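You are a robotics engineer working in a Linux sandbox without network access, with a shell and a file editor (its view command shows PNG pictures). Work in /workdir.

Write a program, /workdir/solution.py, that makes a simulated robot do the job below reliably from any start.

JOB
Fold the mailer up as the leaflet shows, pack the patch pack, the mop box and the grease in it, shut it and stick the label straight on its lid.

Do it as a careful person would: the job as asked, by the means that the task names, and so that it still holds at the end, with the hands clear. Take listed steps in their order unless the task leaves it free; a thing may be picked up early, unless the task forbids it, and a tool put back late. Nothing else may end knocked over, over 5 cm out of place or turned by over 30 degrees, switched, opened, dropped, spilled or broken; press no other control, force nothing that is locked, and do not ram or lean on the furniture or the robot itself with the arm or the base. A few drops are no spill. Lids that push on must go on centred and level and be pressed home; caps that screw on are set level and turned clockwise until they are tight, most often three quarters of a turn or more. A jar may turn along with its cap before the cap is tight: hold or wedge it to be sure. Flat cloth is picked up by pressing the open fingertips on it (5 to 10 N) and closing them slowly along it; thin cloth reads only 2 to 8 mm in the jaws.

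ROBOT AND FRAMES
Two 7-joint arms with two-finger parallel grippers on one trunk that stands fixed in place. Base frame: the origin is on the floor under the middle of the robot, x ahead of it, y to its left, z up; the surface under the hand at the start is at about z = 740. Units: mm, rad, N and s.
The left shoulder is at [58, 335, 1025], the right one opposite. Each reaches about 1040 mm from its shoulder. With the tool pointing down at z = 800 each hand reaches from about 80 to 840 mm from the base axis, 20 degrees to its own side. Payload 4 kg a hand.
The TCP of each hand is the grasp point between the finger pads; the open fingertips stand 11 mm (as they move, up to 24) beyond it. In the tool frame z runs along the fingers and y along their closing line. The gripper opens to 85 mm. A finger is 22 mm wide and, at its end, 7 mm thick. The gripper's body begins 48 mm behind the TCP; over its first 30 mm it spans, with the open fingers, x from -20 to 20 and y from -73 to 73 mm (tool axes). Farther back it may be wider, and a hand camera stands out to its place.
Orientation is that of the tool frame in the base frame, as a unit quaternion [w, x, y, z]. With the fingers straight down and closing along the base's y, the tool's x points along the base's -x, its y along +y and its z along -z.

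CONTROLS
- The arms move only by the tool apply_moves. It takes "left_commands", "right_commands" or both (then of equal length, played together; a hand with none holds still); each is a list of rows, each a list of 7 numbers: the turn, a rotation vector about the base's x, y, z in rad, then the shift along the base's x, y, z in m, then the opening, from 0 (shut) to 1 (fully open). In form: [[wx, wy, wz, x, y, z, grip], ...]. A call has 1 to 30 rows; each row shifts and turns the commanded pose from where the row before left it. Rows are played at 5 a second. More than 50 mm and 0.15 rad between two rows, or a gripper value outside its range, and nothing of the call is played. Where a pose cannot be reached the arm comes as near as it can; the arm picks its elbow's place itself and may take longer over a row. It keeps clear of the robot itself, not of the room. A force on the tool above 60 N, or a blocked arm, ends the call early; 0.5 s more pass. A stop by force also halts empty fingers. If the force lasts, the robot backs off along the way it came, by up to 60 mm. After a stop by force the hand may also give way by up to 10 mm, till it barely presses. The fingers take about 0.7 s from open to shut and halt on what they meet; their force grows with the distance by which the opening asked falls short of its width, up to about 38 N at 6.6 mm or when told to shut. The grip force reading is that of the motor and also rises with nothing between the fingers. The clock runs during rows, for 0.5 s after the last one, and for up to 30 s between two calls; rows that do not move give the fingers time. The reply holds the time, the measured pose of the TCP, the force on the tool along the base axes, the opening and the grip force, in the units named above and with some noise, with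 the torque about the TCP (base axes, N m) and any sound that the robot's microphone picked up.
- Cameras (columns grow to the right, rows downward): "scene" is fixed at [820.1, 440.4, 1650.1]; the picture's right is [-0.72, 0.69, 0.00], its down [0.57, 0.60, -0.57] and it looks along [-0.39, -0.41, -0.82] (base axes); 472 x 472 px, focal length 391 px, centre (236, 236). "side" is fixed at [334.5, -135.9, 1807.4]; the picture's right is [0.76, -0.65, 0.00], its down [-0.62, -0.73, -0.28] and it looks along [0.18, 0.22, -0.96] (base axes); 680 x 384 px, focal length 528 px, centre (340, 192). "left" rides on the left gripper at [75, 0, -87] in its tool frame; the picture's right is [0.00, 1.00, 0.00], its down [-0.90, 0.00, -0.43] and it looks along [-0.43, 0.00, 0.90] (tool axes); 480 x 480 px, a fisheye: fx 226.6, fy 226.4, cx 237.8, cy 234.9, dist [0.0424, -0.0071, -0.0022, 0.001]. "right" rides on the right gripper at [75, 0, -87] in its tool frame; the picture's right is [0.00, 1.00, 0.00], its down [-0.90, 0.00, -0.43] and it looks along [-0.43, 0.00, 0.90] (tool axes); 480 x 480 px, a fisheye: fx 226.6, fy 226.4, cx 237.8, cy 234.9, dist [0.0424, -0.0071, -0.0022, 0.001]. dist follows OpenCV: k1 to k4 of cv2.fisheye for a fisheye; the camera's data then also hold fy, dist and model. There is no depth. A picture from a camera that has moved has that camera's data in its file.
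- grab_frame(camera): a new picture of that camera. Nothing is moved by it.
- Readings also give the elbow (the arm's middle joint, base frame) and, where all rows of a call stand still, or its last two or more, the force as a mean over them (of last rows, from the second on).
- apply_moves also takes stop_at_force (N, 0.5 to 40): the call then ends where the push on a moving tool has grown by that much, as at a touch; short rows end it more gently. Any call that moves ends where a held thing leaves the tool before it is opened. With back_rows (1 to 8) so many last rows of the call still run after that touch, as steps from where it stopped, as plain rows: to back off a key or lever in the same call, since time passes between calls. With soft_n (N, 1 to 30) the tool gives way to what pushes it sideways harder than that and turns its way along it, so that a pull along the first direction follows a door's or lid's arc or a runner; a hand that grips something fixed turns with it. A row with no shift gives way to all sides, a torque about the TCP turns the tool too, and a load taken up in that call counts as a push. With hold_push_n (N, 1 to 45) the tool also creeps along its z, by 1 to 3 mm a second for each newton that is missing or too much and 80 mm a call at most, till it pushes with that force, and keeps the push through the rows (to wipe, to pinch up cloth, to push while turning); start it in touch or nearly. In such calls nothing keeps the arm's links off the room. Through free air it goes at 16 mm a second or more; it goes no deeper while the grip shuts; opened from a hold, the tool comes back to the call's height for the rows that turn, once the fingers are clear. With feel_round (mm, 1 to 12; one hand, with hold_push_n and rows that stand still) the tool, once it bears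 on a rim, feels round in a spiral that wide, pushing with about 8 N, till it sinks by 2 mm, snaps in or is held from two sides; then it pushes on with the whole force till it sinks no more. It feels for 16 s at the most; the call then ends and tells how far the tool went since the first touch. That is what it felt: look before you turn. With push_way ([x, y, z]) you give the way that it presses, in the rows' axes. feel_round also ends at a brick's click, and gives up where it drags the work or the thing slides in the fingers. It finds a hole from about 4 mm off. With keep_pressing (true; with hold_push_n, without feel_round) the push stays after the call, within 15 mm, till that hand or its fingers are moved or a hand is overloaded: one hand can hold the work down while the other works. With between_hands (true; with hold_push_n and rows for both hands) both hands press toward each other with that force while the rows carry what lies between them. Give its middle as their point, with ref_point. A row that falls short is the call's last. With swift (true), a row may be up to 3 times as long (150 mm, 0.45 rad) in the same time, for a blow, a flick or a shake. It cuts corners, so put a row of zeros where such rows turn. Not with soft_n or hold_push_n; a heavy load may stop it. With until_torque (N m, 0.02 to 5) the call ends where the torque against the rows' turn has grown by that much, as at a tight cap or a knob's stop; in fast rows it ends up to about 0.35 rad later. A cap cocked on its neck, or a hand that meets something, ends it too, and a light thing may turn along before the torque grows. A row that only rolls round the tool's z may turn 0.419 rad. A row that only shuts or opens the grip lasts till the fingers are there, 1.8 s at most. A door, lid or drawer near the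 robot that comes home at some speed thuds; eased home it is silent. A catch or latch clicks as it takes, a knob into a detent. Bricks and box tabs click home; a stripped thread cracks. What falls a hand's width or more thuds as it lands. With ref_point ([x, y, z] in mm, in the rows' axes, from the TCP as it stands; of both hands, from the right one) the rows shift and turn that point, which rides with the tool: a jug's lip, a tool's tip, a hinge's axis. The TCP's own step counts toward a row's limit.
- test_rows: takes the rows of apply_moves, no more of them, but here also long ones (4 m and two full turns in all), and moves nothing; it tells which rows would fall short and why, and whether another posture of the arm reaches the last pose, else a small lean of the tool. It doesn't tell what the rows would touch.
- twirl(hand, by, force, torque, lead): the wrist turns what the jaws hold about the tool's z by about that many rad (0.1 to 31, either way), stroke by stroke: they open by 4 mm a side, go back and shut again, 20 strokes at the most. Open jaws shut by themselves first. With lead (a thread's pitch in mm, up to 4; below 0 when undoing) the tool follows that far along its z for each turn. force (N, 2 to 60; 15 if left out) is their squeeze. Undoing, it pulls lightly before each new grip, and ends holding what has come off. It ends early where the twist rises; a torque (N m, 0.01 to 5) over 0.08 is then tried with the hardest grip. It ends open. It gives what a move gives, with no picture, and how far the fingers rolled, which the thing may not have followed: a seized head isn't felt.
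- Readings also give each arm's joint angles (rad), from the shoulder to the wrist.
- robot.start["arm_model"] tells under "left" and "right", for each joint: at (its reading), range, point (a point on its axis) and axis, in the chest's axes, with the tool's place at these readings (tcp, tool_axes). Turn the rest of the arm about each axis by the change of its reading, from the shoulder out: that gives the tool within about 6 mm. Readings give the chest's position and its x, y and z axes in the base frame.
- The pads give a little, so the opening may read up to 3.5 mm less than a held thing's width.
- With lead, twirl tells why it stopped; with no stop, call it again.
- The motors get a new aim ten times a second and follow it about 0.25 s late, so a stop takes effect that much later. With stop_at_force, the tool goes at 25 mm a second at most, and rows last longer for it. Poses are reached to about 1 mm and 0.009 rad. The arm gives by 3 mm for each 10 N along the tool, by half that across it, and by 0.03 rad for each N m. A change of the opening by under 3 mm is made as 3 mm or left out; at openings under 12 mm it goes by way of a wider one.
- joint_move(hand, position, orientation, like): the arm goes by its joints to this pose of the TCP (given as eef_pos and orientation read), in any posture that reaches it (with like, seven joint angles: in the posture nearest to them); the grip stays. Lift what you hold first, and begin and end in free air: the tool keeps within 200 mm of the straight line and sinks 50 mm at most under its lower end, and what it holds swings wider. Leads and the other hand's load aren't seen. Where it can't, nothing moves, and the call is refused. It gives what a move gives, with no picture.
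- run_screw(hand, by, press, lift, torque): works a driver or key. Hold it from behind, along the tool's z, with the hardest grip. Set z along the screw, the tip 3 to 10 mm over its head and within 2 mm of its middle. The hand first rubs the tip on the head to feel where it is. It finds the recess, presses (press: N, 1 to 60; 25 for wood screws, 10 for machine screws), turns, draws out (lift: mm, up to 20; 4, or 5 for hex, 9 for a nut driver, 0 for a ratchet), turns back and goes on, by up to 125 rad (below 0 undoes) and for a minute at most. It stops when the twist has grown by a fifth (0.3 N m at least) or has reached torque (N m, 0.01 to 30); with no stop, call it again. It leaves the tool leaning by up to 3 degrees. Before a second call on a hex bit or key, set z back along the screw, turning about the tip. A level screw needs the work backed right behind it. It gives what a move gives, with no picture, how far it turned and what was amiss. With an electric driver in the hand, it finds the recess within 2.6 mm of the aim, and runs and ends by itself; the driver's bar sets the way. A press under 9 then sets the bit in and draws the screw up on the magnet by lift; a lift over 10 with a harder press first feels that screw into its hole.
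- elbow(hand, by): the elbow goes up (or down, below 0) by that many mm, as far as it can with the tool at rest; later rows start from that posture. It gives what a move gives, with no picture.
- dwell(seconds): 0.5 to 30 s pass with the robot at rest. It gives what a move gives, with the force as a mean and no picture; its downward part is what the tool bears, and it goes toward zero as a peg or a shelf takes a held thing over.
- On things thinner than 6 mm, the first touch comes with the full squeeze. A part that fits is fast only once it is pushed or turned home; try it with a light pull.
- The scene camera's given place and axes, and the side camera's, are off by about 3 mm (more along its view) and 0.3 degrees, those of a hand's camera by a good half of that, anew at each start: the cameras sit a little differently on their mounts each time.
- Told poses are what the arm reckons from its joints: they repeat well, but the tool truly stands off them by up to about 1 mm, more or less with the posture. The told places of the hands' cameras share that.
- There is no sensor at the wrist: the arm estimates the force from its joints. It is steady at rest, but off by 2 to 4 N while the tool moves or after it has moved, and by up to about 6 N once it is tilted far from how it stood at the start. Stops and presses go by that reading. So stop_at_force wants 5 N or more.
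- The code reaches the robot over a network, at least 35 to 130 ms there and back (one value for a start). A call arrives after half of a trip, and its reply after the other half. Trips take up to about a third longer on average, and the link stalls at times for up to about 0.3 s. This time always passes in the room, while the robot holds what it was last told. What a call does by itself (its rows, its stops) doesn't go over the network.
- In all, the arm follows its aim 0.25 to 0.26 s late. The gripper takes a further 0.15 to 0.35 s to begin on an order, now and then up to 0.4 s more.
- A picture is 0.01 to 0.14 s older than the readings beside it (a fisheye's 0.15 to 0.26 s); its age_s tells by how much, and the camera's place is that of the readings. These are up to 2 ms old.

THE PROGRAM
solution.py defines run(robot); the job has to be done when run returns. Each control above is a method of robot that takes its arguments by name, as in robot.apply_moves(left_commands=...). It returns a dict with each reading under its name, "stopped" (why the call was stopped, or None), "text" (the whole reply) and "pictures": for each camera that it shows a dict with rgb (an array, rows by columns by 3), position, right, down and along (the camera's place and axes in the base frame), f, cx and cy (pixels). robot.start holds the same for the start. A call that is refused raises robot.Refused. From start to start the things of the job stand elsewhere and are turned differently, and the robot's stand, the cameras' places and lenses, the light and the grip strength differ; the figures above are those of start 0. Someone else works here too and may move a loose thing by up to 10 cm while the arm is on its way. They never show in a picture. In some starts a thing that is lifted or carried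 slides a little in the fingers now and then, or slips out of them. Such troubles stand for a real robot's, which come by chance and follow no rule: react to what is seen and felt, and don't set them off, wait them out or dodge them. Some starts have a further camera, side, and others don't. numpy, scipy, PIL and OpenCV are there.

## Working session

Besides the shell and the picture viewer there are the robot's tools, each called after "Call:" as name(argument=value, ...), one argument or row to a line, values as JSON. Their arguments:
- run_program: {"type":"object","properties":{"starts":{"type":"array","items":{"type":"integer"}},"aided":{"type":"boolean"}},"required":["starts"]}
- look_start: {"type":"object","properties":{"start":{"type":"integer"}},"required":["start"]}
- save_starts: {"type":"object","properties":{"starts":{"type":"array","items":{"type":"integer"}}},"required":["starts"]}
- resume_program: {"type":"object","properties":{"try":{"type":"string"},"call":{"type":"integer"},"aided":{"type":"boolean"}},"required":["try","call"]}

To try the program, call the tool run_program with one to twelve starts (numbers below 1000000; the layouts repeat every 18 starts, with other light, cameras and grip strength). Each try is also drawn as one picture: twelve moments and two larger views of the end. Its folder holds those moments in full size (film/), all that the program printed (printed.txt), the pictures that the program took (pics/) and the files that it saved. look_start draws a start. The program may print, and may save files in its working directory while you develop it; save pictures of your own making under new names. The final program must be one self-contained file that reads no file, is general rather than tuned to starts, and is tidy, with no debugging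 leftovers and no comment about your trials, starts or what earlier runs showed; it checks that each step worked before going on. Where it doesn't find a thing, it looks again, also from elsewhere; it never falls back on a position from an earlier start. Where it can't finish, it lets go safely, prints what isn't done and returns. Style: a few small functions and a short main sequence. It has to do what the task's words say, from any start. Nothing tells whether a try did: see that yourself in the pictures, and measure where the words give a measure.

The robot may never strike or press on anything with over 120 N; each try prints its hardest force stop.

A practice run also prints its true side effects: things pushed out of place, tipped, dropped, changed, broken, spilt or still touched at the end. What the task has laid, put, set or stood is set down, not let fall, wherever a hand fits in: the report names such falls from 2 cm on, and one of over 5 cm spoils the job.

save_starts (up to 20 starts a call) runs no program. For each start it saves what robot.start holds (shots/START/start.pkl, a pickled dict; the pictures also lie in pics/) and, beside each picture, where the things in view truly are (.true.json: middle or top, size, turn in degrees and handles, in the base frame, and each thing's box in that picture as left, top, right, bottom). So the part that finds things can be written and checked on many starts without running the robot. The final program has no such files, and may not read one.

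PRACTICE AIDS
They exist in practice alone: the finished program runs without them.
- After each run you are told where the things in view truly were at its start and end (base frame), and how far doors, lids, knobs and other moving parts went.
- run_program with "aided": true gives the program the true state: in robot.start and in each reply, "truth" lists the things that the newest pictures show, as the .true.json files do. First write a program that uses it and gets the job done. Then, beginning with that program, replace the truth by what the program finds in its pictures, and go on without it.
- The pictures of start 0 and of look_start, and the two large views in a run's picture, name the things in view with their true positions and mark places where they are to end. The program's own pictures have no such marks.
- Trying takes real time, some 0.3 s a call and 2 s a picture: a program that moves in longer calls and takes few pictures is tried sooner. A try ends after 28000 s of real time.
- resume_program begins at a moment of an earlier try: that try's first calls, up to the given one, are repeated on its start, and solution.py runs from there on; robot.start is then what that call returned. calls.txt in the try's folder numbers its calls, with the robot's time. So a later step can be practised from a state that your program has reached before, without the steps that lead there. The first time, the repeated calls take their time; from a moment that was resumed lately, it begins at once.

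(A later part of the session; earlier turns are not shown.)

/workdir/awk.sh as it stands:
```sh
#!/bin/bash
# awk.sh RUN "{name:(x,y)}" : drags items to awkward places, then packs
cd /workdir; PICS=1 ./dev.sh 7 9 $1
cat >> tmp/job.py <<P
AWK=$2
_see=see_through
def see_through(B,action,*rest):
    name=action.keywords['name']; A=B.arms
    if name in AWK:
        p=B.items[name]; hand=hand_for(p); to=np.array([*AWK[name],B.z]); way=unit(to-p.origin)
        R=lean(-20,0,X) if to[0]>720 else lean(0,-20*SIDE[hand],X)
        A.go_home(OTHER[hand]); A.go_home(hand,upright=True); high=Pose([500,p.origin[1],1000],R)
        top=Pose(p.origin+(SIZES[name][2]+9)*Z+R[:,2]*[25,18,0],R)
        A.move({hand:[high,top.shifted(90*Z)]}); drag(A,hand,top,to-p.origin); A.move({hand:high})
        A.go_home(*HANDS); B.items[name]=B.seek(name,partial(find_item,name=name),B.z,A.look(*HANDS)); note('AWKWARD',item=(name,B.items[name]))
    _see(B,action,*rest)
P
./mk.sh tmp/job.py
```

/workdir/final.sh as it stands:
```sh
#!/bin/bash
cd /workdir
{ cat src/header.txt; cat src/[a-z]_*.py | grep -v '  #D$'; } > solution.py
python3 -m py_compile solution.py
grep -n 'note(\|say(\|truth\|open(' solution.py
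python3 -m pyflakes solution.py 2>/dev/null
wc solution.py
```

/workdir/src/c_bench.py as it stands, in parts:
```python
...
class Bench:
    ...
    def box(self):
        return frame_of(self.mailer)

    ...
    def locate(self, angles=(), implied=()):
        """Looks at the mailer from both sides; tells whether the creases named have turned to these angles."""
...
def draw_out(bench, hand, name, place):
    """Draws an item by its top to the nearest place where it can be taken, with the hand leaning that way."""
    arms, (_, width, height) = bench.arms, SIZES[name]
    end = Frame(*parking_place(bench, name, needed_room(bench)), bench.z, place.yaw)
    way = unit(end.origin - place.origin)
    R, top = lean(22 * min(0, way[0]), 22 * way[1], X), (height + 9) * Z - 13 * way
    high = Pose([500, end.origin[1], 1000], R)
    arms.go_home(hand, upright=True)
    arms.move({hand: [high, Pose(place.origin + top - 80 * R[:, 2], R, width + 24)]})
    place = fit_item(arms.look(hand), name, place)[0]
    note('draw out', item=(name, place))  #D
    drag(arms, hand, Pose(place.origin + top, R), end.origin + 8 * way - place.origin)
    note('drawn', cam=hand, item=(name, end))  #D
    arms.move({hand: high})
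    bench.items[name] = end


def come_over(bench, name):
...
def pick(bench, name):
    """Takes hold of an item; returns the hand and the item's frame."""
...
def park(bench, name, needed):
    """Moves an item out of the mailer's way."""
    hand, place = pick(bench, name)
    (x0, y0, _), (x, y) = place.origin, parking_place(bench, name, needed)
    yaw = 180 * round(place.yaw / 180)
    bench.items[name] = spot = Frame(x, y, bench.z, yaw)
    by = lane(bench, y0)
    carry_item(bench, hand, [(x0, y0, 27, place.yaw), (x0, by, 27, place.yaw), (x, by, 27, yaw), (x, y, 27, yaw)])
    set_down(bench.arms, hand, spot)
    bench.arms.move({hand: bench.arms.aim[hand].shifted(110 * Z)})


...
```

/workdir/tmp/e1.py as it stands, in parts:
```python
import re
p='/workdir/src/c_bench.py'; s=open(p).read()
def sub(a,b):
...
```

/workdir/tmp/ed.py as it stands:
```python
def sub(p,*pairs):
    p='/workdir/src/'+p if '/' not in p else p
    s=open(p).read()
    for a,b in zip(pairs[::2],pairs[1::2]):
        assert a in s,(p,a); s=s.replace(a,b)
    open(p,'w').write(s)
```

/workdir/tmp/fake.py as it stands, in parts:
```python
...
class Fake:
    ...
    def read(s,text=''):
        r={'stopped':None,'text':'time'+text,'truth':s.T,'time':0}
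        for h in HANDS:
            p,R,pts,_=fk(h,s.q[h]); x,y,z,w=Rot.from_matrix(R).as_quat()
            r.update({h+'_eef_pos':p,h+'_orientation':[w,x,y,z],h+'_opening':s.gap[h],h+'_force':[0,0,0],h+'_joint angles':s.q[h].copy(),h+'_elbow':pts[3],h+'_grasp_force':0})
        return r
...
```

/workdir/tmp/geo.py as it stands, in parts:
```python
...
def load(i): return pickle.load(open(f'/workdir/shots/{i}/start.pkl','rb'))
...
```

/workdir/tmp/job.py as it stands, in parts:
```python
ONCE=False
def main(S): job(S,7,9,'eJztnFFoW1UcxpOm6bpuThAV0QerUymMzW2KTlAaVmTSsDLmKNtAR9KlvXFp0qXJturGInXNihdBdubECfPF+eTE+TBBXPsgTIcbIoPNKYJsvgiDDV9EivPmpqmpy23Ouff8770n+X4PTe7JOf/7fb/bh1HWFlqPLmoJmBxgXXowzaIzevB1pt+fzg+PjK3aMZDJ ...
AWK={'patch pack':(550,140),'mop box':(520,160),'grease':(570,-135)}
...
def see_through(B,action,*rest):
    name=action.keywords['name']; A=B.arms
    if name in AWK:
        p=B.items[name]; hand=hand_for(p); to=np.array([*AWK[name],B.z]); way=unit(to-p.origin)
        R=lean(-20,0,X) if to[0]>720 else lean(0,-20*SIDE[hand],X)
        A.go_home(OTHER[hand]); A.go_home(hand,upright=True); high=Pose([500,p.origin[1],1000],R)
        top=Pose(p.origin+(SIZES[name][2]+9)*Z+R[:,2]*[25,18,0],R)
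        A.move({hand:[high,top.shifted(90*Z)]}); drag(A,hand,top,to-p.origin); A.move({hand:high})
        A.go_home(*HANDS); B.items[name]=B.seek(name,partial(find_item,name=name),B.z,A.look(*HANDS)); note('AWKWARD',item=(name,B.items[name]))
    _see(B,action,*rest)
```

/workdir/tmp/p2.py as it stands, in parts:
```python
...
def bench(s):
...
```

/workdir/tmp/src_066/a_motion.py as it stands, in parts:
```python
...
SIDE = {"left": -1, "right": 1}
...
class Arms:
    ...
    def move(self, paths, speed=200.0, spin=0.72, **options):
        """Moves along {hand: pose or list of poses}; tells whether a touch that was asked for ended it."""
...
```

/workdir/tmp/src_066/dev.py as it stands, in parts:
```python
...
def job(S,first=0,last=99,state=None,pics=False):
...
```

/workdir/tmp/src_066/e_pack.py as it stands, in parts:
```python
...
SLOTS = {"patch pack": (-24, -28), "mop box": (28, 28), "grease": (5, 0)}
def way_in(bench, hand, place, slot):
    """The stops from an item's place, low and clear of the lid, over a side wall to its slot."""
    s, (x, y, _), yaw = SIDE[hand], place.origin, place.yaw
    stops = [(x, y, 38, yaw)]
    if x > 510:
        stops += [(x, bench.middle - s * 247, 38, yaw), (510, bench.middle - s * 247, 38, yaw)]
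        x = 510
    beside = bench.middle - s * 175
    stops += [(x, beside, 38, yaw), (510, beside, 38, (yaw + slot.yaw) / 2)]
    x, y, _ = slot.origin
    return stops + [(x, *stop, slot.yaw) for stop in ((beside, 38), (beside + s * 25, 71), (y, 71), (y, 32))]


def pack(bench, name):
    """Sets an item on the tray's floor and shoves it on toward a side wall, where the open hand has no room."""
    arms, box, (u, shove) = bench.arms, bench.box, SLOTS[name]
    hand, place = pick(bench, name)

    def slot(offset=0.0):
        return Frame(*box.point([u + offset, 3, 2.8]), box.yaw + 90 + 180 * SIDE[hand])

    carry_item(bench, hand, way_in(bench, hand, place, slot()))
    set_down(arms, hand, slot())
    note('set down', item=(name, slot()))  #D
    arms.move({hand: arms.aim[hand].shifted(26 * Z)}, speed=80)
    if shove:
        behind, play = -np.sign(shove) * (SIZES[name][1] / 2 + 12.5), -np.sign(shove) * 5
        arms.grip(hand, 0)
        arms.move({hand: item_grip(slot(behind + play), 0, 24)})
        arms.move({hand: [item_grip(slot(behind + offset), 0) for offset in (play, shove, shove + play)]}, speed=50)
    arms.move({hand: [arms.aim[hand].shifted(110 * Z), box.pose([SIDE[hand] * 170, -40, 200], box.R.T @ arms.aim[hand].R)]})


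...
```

View /workdir/runs/070_start73/film.png

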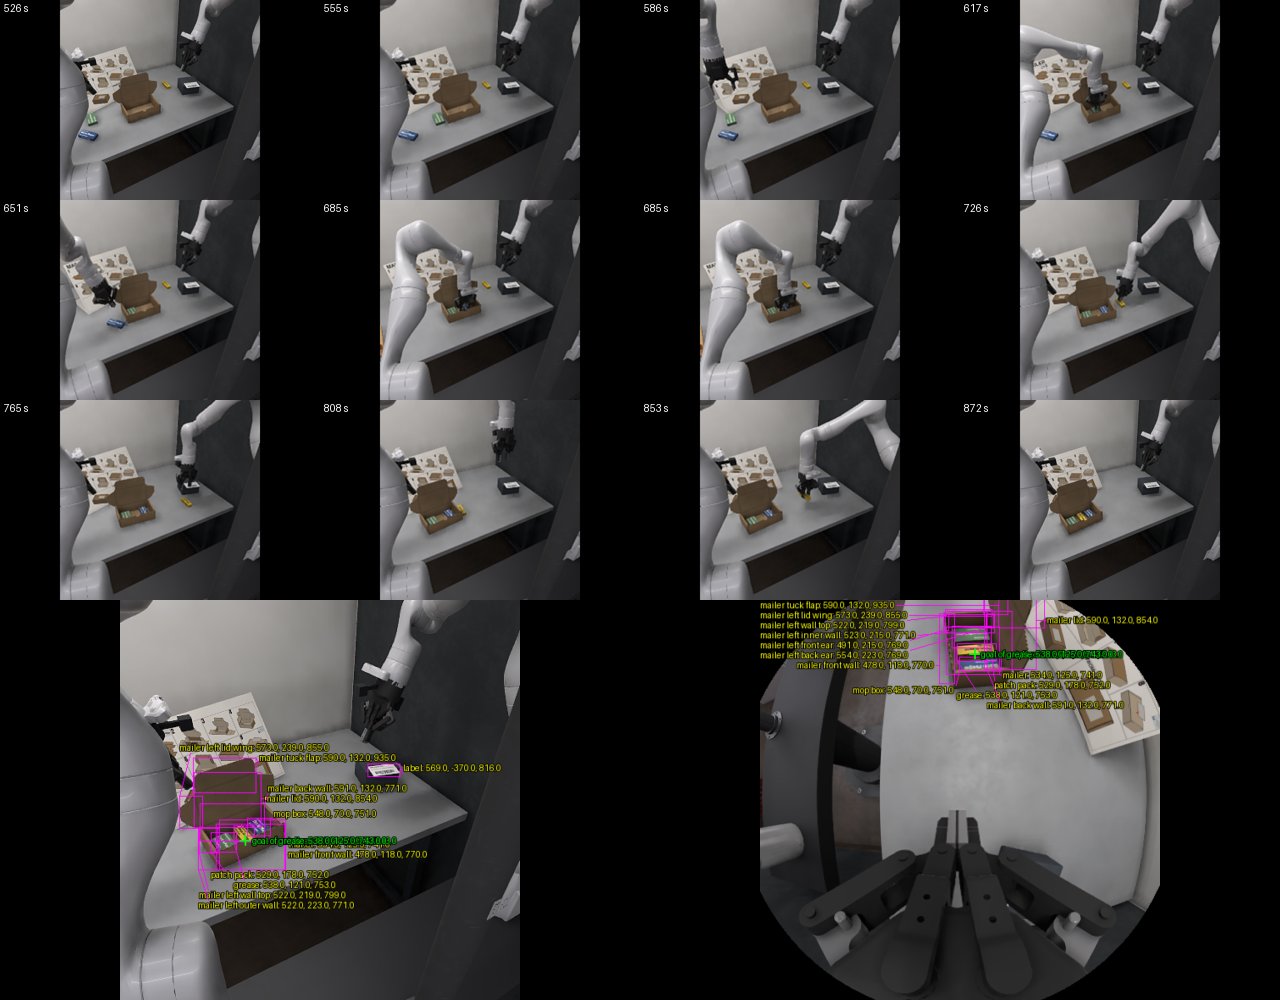

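```bash
cd /workdir && python3 - <<'E'
import pickle,numpy as np
L=pickle.load(open('/workdir/runs/070_start73/log.pkl','rb'))
for n,name,r in L:
    if 340<=n<=400 and r.get('truth') and name=='grab_frame':
        print(n,name,[(t['name'].replace('mailer ',''),np.round(t['centre']).astype(int).tolist(),round(t.get('yaw',0)),t.get('now')) for t in r['truth'] if t['name'] in('mailer','mailer right lid wing','grease','mailer right wall top','mailer lid','mailer tuck flap')])
for n,name,r in L:
    if 347<=n<=373 and name in('apply_moves','joint_move'): print(n,name,r['right_eef_pos'],r['right_force'],r['right_opening'])
E
```

```text
343 grab_frame [('mailer', [554, -1, 741], -91, None), ('grease', [740, -275, 750], 180, None), ('right lid wing', [610, -110, 855], 0, 0.2), ('right wall top', [553, -96, 799], 0, 92.8), ('tuck flap', [612, -2, 935], 0, 0.1)]
344 grab_frame [('mailer', [554, -1, 741], -91, None), ('grease', [740, -275, 750], 180, None), ('right lid wing', [610, -110, 855], 0, 0.2), ('right wall top', [553, -96, 799], 0, 92.8), ('tuck flap', [612, -2, 935], 0, 0.1)]
346 grab_frame [('mailer', [554, -1, 741], -91, None), ('grease', [740, -275, 750], 180, None), ('right lid wing', [610, -110, 855], 0, 0.2), ('right wall top', [553, -96, 799], 0, 92.8), ('tuck flap', [612, -2, 935], 0, 0.1)]
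347 grab_frame [('mailer', [554, -1, 741], -91, None), ('grease', [740, -275, 750], 180, None), ('right lid wing', [610, -110, 855], 0, 0.2), ('right wall top', [553, -96, 799], 0, 92.8), ('tuck flap', [612, -2, 935], 0, 0.1)]
357 grab_frame [('mailer', [531, 41, 741], -97, None), ('grease', [569, -137, 750], 180, None), ('tuck flap', [586, 35, 935], 0, 0.1), ('right lid wing', [573, -73, 855], 0, 1.5), ('lid', [587, 34, 854], 0, 1.0), ('right wall top', [520, -53, 799], 0, 92.8)]
358 grab_frame [('mailer', [531, 41, 741], -97, None), ('grease', [569, -137, 750], 180, None), ('tuck flap', [586, 35, 935], 0, 0.1), ('right lid wing', [573, -73, 855], 0, 1.5), ('lid', [587, 34, 854], 0, 1.0), ('right wall top', [520, -53, 799], 0, 92.8)]
362 grab_frame [('mailer', [531, 41, 741], -97, None), ('grease', [569, -137, 750], 180, None), ('right lid wing', [573, -73, 855], 0, 1.5), ('right wall top', [520, -53, 799], 0, 92.8), ('lid', [587, 34, 854], 0, 1.0), ('tuck flap', [586, 35, 935], 0, 0.1)]
373 grab_frame [('mailer', [531, 45, 741], -96, None), ('grease', [498, -284, 750], 180, None), ('right lid wing', [575, -69, 855], 0, 1.4), ('tuck flap', [586, 39, 935], 0, 0.1), ('right wall top', [521, -50, 799], 0, 92.8)]
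376 grab_frame [('mailer', [531, 45, 741], -96, None), ('grease', [498, -284, 750], 180, None), ('tuck flap', [586, 39, 935], 0, 0.1), ('right lid wing', [575, -69, 855], 0, 1.4), ('right wall top', [521, -50, 799], 0, 92.8)]
392 grab_frame [('mailer', [534, 125, 741], -83, None), ('grease', [561, -2, 750], 0, None), ('tuck flap', [590, 132, 935], 0, 0.1), ('lid', [590, 132, 854], 0, 0.4), ('right lid wing', [604, 25, 855], 0, 1.5)]
393 grab_frame [('mailer', [534, 125, 741], -83, None), ('grease', [561, -2, 750], 0, None), ('tuck flap', [590, 132, 935], 0, 0.1), ('lid', [590, 132, 854], 0, 0.4)]
395 grab_frame [('mailer', [534, 125, 741], -83, None), ('grease', [561, -2, 750], 0, None), ('tuck flap', [590, 132, 935], 0, 0.1), ('lid', [590, 132, 854], 0, 0.4)]
396 grab_frame [('mailer', [534, 125, 741], -83, None), ('grease', [561, -2, 750], 0, None), ('tuck flap', [590, 132, 935], 0, 0.1), ('lid', [590, 132, 854], 0, 0.4)]
400 grab_frame [('mailer', [534, 125, 741], -83, None), ('grease', [561, -2, 750], 0, None), ('right lid wing', [604, 25, 855], 0, 1.5), ('right wall top', [547, 30, 799], 0, 92.5), ('tuck flap', [590, 132, 935], 0, 0.1), ('lid', [590, 132, 854], 0, 0.4)]
348 joint_move [499.8, -229.7, 1063.7] [0.4, 1.5, -0.4] 0.0
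349 apply_moves [740.6, -276.4, 881.2] [-0.2, -0.4, 0.3] 0.0
350 apply_moves [740.7, -276.9, 790.8] [-0.5, -1.6, 1.1] 0.0
351 apply_moves [741.5, -277.1, 784.4] [-3.3, -1.9, 10.3] 0.0
352 apply_moves [574.4, -138.6, 784.3] [2.9, -3.9, 11.2] 0.0
353 apply_moves [569.9, -137.3, 888.1] [-0.2, -0.4, -1.1] 0.0
354 apply_moves [499.2, -283.5, 1021.7] [1.1, -1.4, -0.6] 0.0
355 joint_move [500.5, -240.0, 1001.9] [0.8, -2.5, -0.5] 0.0
359 joint_move [500.7, -229.9, 1063.9] [-0.1, 1.7, -0.2] 0.0
360 apply_moves [558.9, -158.8, 862.3] [1.5, -0.6, 0.1] 52.0
363 apply_moves [572.7, -132.7, 791.1] [1.4, -1.6, -0.4] 0.0
364 apply_moves [573.4, -132.8, 785.7] [-2.2, -2.9, 11.3] 0.0
365 apply_moves [506.5, -277.4, 785.5] [3.2, 2.7, 12.2] 0.0
366 apply_moves [503.6, -280.1, 889.6] [1.1, -1.7, 0.3] 0.0
368 apply_moves [495.6, -283.5, 1022.0] [-0.1, -2.0, -0.3] 0.0
369 joint_move [500.1, -230.2, 1063.5] [-0.2, 0.8, -0.3] 0.0
370 apply_moves [499.9, -275.6, 1020.4] [-0.3, 1.1, -0.7] 52.0
371 apply_moves [513.7, -276.1, 874.6] [0.5, 0.9, 0.8] 52.0
```

```bash
cd /workdir && python3 - <<'E'
import sys; sys.path.insert(0,'tmp')
from ed import sub
sub('c_bench.py',"""    arms.move({hand: high})
    bench.items[name] = end
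""","""    arms.move({hand: high})
    bench.items[name] = end
    bench.locate()
""")
sub('e_pack.py',"""    s, (x, y, _), yaw = SIDE[hand], place.origin, place.yaw
""","""    s, (x, y, _), yaw, middle = SIDE[hand], place.origin, place.yaw, bench.box.origin[1]
""","""[(x, bench.middle - s * 247, 38, yaw), (510, bench.middle - s * 247, 38, yaw)]""","""[(x, middle - s * 247, 38, yaw), (510, middle - s * 247, 38, yaw)]""",
"beside = bench.middle - s * 175","beside = middle - s * 175",
"""    arms, box, (u, shove) = bench.arms, bench.box, SLOTS[name]
    hand, place = pick(bench, name)
""","""    hand, place = pick(bench, name)
    arms, box, (u, shove) = bench.arms, bench.box, SLOTS[name]
""")
E
./awk.sh 067 "{'grease':(570,-135)}"; sed -i 's/job(S,7,9/job(S,7,15/' tmp/job.py; python3 - <<'E'
s=open('/workdir/tmp/job.py').read()
s=s.replace("name=action.keywords['name']","name=getattr(action,'keywords',{}).get('name')")
open('/workdir/tmp/job.py','w').write(s)
E
./mk.sh tmp/job.py
```

```text
resume at call 252
```

Call:
resume_program(
  try="067_start73",
  call=252,
  aided=true,
)

```text
start 73: the program ran to its end; ended at 1072 s after 278 calls; force stops 0; side effects: none; picture: runs/071_start73/film.png
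truly, at the start (base frame, mm): mailer middle [436.0, -46.0, 741.0], turned -106.0 degrees; patch pack middle [397.0, 239.0, 749.0], turned -6.0 degrees; mailer inside top [440.0, -47.0, 743.0], turned -106.0 degrees; mop box middle [505.0, 311.0, 748.0], turned -136.0 degrees; grease middle [664.0, -246.0, 750.0], turned -162.0 degrees; label middle [569.0, -370.0, 816.0], turned -105.0 degrees; mailer right outer wall middle [402.0, -168.0, 741.0], turned to -0.0 degrees (shut 90.0, open 0.0); mailer right wall top middle [393.0, -200.0, 741.0], turned to 0.0 degrees (shut 90.0, open 0.0); mailer left inner wall middle [489.0, 139.0, 741.0], turned to 0.0 degrees (shut 90.0, open 0.0); mailer right inner wall middle [384.0, -230.0, 741.0], turned to 0.0 degrees (shut 90.0, open 0.0); mailer left wall top middle [480.0, 108.0, 741.0], turned to 0.0 degrees (shut 90.0, open 0.0); mailer right back ear middle [485.0, -184.0, 741.0], turned to 0.0 degrees (shut 90.0, open 0.0); mailer left front ear middle [388.0, 92.0, 741.0], turned to -0.0 degrees (shut 90.0, open 0.0); mailer left outer wall middle [471.0, 77.0, 741.0], turned to -0.0 degrees (shut 90.0, open 0.0); mailer right front ear middle [323.0, -138.0, 741.0], turned to -0.0 degrees (shut 90.0, open 0.0); mailer right lid wing middle [571.0, -196.0, 741.0], turned to 0.0 degrees (shut 90.0, open 0.0)
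truly, at the end (base frame, mm): mailer middle [545.0, 1.0, 741.0], turned -91.0 degrees; patch pack middle [544.0, 52.0, 752.0], turned 177.0 degrees; mop box middle [548.0, -56.0, 751.0], turned 179.0 degrees; grease middle [549.0, -4.0, 753.0], turned -1.0 degrees; label middle [545.0, -17.0, 799.0], turned -90.0 degrees; mailer left wall top middle [546.0, 97.0, 800.0], turned to 90.1 degrees (shut 90.0, open 0.0); mailer right wall top middle [543.0, -94.0, 799.0], turned to 92.3 degrees (shut 90.0, open 0.0); mailer right outer wall middle [543.0, -97.0, 771.0], turned to 89.5 degrees (shut 90.0, open 0.0); mailer left outer wall middle [546.0, 100.0, 771.0], turned to 89.5 degrees (shut 90.0, open 0.0); mailer right lid wing middle [544.0, -86.0, 776.0], turned to 89.8 degrees (shut 90.0, open 0.0); mailer left lid wing middle [547.0, 88.0, 776.0], turned to 91.3 degrees (shut 90.0, open 0.0); mailer left inner wall middle [546.0, 93.0, 771.0], turned to 89.2 degrees (shut 90.0, open 0.0); mailer right inner wall middle [543.0, -90.0, 771.0], turned to 86.9 degrees (shut 90.0, open 0.0); label feeder middle [620.0, -383.0, 777.0], turned -105.0 degrees; mailer lid middle [546.0, 1.0, 797.0], turned to 91.5 degrees (shut 90.0, open 0.0); mailer front wall middle [488.0, 2.0, 770.0], turned to 89.3 degrees (shut 90.0, open 0.0)
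truly, parts that move: mailer right outer wall turns from 90 (shut) to 0 (open) degrees: -0 at the start, -0 to 89.5 on the way, 89.5 at the end; mailer right wall top turns from 90 (shut) to 0 (open) degrees: 0 at the start, 0 to 92.8 on the way, 92.3 at the end; mailer left inner wall turns from 90 (shut) to 0 (open) degrees: 0 at the start, 0 to 89.2 on the way, 89.2 at the end; mailer right inner wall turns from 90 (shut) to 0 (open) degrees: 0 at the start, 0 to 86.9 on the way, 86.9 at the end; mailer left wall top turns from 90 (shut) to 0 (open) degrees: 0 at the start, 0 to 90.5 on the way, 90.1 at the end; mailer right back ear turns from 90 (shut) to 0 (open) degrees: 0 at the start, 0 to 89.5 on the way, 89.5 at the end; mailer left front ear turns from 90 (shut) to 0 (open) degrees: -0 at the start, -0 to 90 on the way, 89.5 at the end; mailer left outer wall turns from 90 (shut) to 0 (open) degrees: -0 at the start, -0 to 90.4 on the way, 89.5 at the end
ALL DONE
```

```bash
cd /workdir && sed -n '/=== 9/,/=== 10/p' runs/071_start73/notes.txt | cut -c1-170
```

```text
=== 9 pack the grease from call 315 t=622
[326] AWKWARD: grease (570,-136) 1 true(-0.7,-0.1,9.5) 0 t0
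[330] draw out: grease (571,-135) 0 true(-1.8,-0.9,9.5) 1 t0 |r (153,8,103) d(-0,0,0) f(2,0,0) g52.4
[335] drawn: grease (504,-276) 1 true(-6.1,-7.9,9.5) 0 t0 |r (274,-48,128) d(0,0,0) f(2,1,-0) g0.0
[340] locate: q0.98 (543,30) -91.8 F=88 B=90 lFE=90 lBE=90 lO=90 lT=93 lI=86 lW=10 rFE=90 rBE=90 rO=90 rT=93 rI=86 || M(0.5,-0.7,0.5) -0 t0 | lFE=90 lO=90 lT=90 lI=89 lW=
[345] over 110: q0.97 grease (499,-284) 1 true(-1.0,-0.1,9.5) 0 t0 |r (307,-19,114) d(-0,-0,0) f(-1,-2,0) g52.4
[348] over 26: q0.96 grease (499,-284) 1 true(-1.4,0.3,9.5) 0 t0 |r (315,-24,31) d(0,0,1) f(-1,1,1) g52.4
[359] set down: grease (546,25) 178 true(0.6,0.4,9.7) -0 t0 |r (5,-7,7) d(0,0,0) f(0,-1,1) g34.8
[365] locate: q0.98 (543,30) -91.8 F=88 B=90 lFE=90 lBE=90 lO=90 lT=93 lI=86 lW=10 rFE=90 rBE=90 rO=90 rT=93 rI=86 || M(0.4,-1.2,0.5) -0 t0 | lFE=90 lBE=90 lO=90 lT=90 lI
[368] packed: grease (545,26) -2 true(-0.2,-1.3,12.5) 0 t0
=== 10 fold the tuck flap from call 368 t=735
```

```bash
cd /workdir && ./final.sh && awk 'length>125' solution.py | wc -l && diff tmp/solution_066.py solution.py
```

```text
 1488  8565 68421 solution.py
0
565a566,574
> def stretch(hand, points):
>     """How far these points are from a hand's shoulder, seen from above."""
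>     return np.linalg.norm(points[..., :2] - [60, -330 * SIDE[hand]], axis=-1)
> 
> 
> def hand_for(place):
>     return "left" if place.origin[1] > 30 else "right"
> 
> 
679a689,696
> def drag(arms, hand, pose, shift):
>     """Presses on an item's top from this pose and draws it along the table."""
>     arms.move({hand: [pose.shifted(14 * Z), pose]}, speed=60)
>     arms.press(hand, 10)
>     arms.move({hand: arms.aim[hand].shifted(shift)}, speed=40)
>     arms.release(hand, 110)
> 
> 
687,691c704,729
<     above = [item_grip(place, gap, height + 15) for gap in (width + 24, 0)]
<     arms.move({hand: above + [place.pose((height + 5) * Z, DOWN)]}, speed=60)
<     arms.press(hand, 10)
<     arms.move({hand: arms.aim[hand].shifted(shift)}, speed=40)
<     arms.release(hand, 110)
---
>     arms.move({hand: item_grip(place, width + 24, height + 15)}, speed=60)
>     drag(arms, hand, place.pose((height + 5) * Z, DOWN), shift)
> 
> 
> def takeable(bench, hand, name, place):
>     """Whether an upright hand reaches an item in this place, with its knuckles and camera clear of the standing lid."""
>     span = SIZES[name][1] / 2 + 48
>     u, v, _ = bench.box.local(place.point(outline([(10, -span, 0), (105, -28, 0), (105, 28, 0), (10, span, 0)]))).T
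>     by_lid = bench.mailer.get("back", 0) > 45 and ((np.abs(u) < 138) & (v > 50)).any()
>     return not by_lid and stretch(hand, place.origin) < 703
> 
> 
> def draw_out(bench, hand, name, place):
>     """Draws an item by its top to the nearest place where it can be taken, with the hand leaning that way."""
>     arms, (_, width, height) = bench.arms, SIZES[name]
>     end = Frame(*parking_place(bench, name, needed_room(bench)), bench.z, place.yaw)
>     way = unit(end.origin - place.origin)
>     R, top = lean(22 * min(0, way[0]), 22 * way[1], X), (height + 9) * Z - 13 * way
>     high = Pose([500, end.origin[1], 1000], R)
>     arms.go_home(hand, upright=True)
>     arms.move({hand: [high, Pose(place.origin + top - 80 * R[:, 2], R, width + 24)]})
>     place = fit_item(arms.look(hand), name, place)[0]
>     drag(arms, hand, Pose(place.origin + top, R), end.origin + 8 * way - place.origin)
>     arms.move({hand: high})
>     bench.items[name] = end
>     bench.locate()
699c737
<         hand = "left" if place.origin[1] > 30 else "right"
---
>         hand = hand_for(place)
701a740,742
>         if not takeable(bench, hand, name, place):
>             draw_out(bench, hand, name, place)
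>             continue
765,766c806
<     others = paint(bench.others(name), 0)
<     shoulder = [60, 330 if here[1] > 30 else -330]
---
>     hand, others = hand_for(bench.items[name]), paint(bench.others(name), 0)
768c808
<             & (np.abs(np.linalg.norm(GRID - shoulder, axis=-1) - 480) < 215) & (GRID[..., 1] * shoulder[1] > 0))
---
>             & (np.abs(stretch(hand, GRID) - 480) < 215) & (GRID[..., 1] * SIDE[hand] < 0))
807c847
<     farthest = np.linalg.norm(np.vstack([left - [60, 330, 0], right - [60, -330, 0]])[:, :2], axis=1).max()
---
>     farthest = max(stretch("left", left).max(), stretch("right", right).max())
1111c1151
<     s, (x, y, _), yaw = SIDE[hand], place.origin, place.yaw
---
>     s, (x, y, _), yaw, middle = SIDE[hand], place.origin, place.yaw, bench.box.origin[1]
1114c1154
<         stops += [(x, bench.middle - s * 247, 38, yaw), (510, bench.middle - s * 247, 38, yaw)]
---
>         stops += [(x, middle - s * 247, 38, yaw), (510, middle - s * 247, 38, yaw)]
1116c1156
<     beside = bench.middle - s * 175
---
>     beside = middle - s * 175
1124d1163
<     arms, box, (u, shove) = bench.arms, bench.box, SLOTS[name]
1125a1165
>     arms, box, (u, shove) = bench.arms, bench.box, SLOTS[name]
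```

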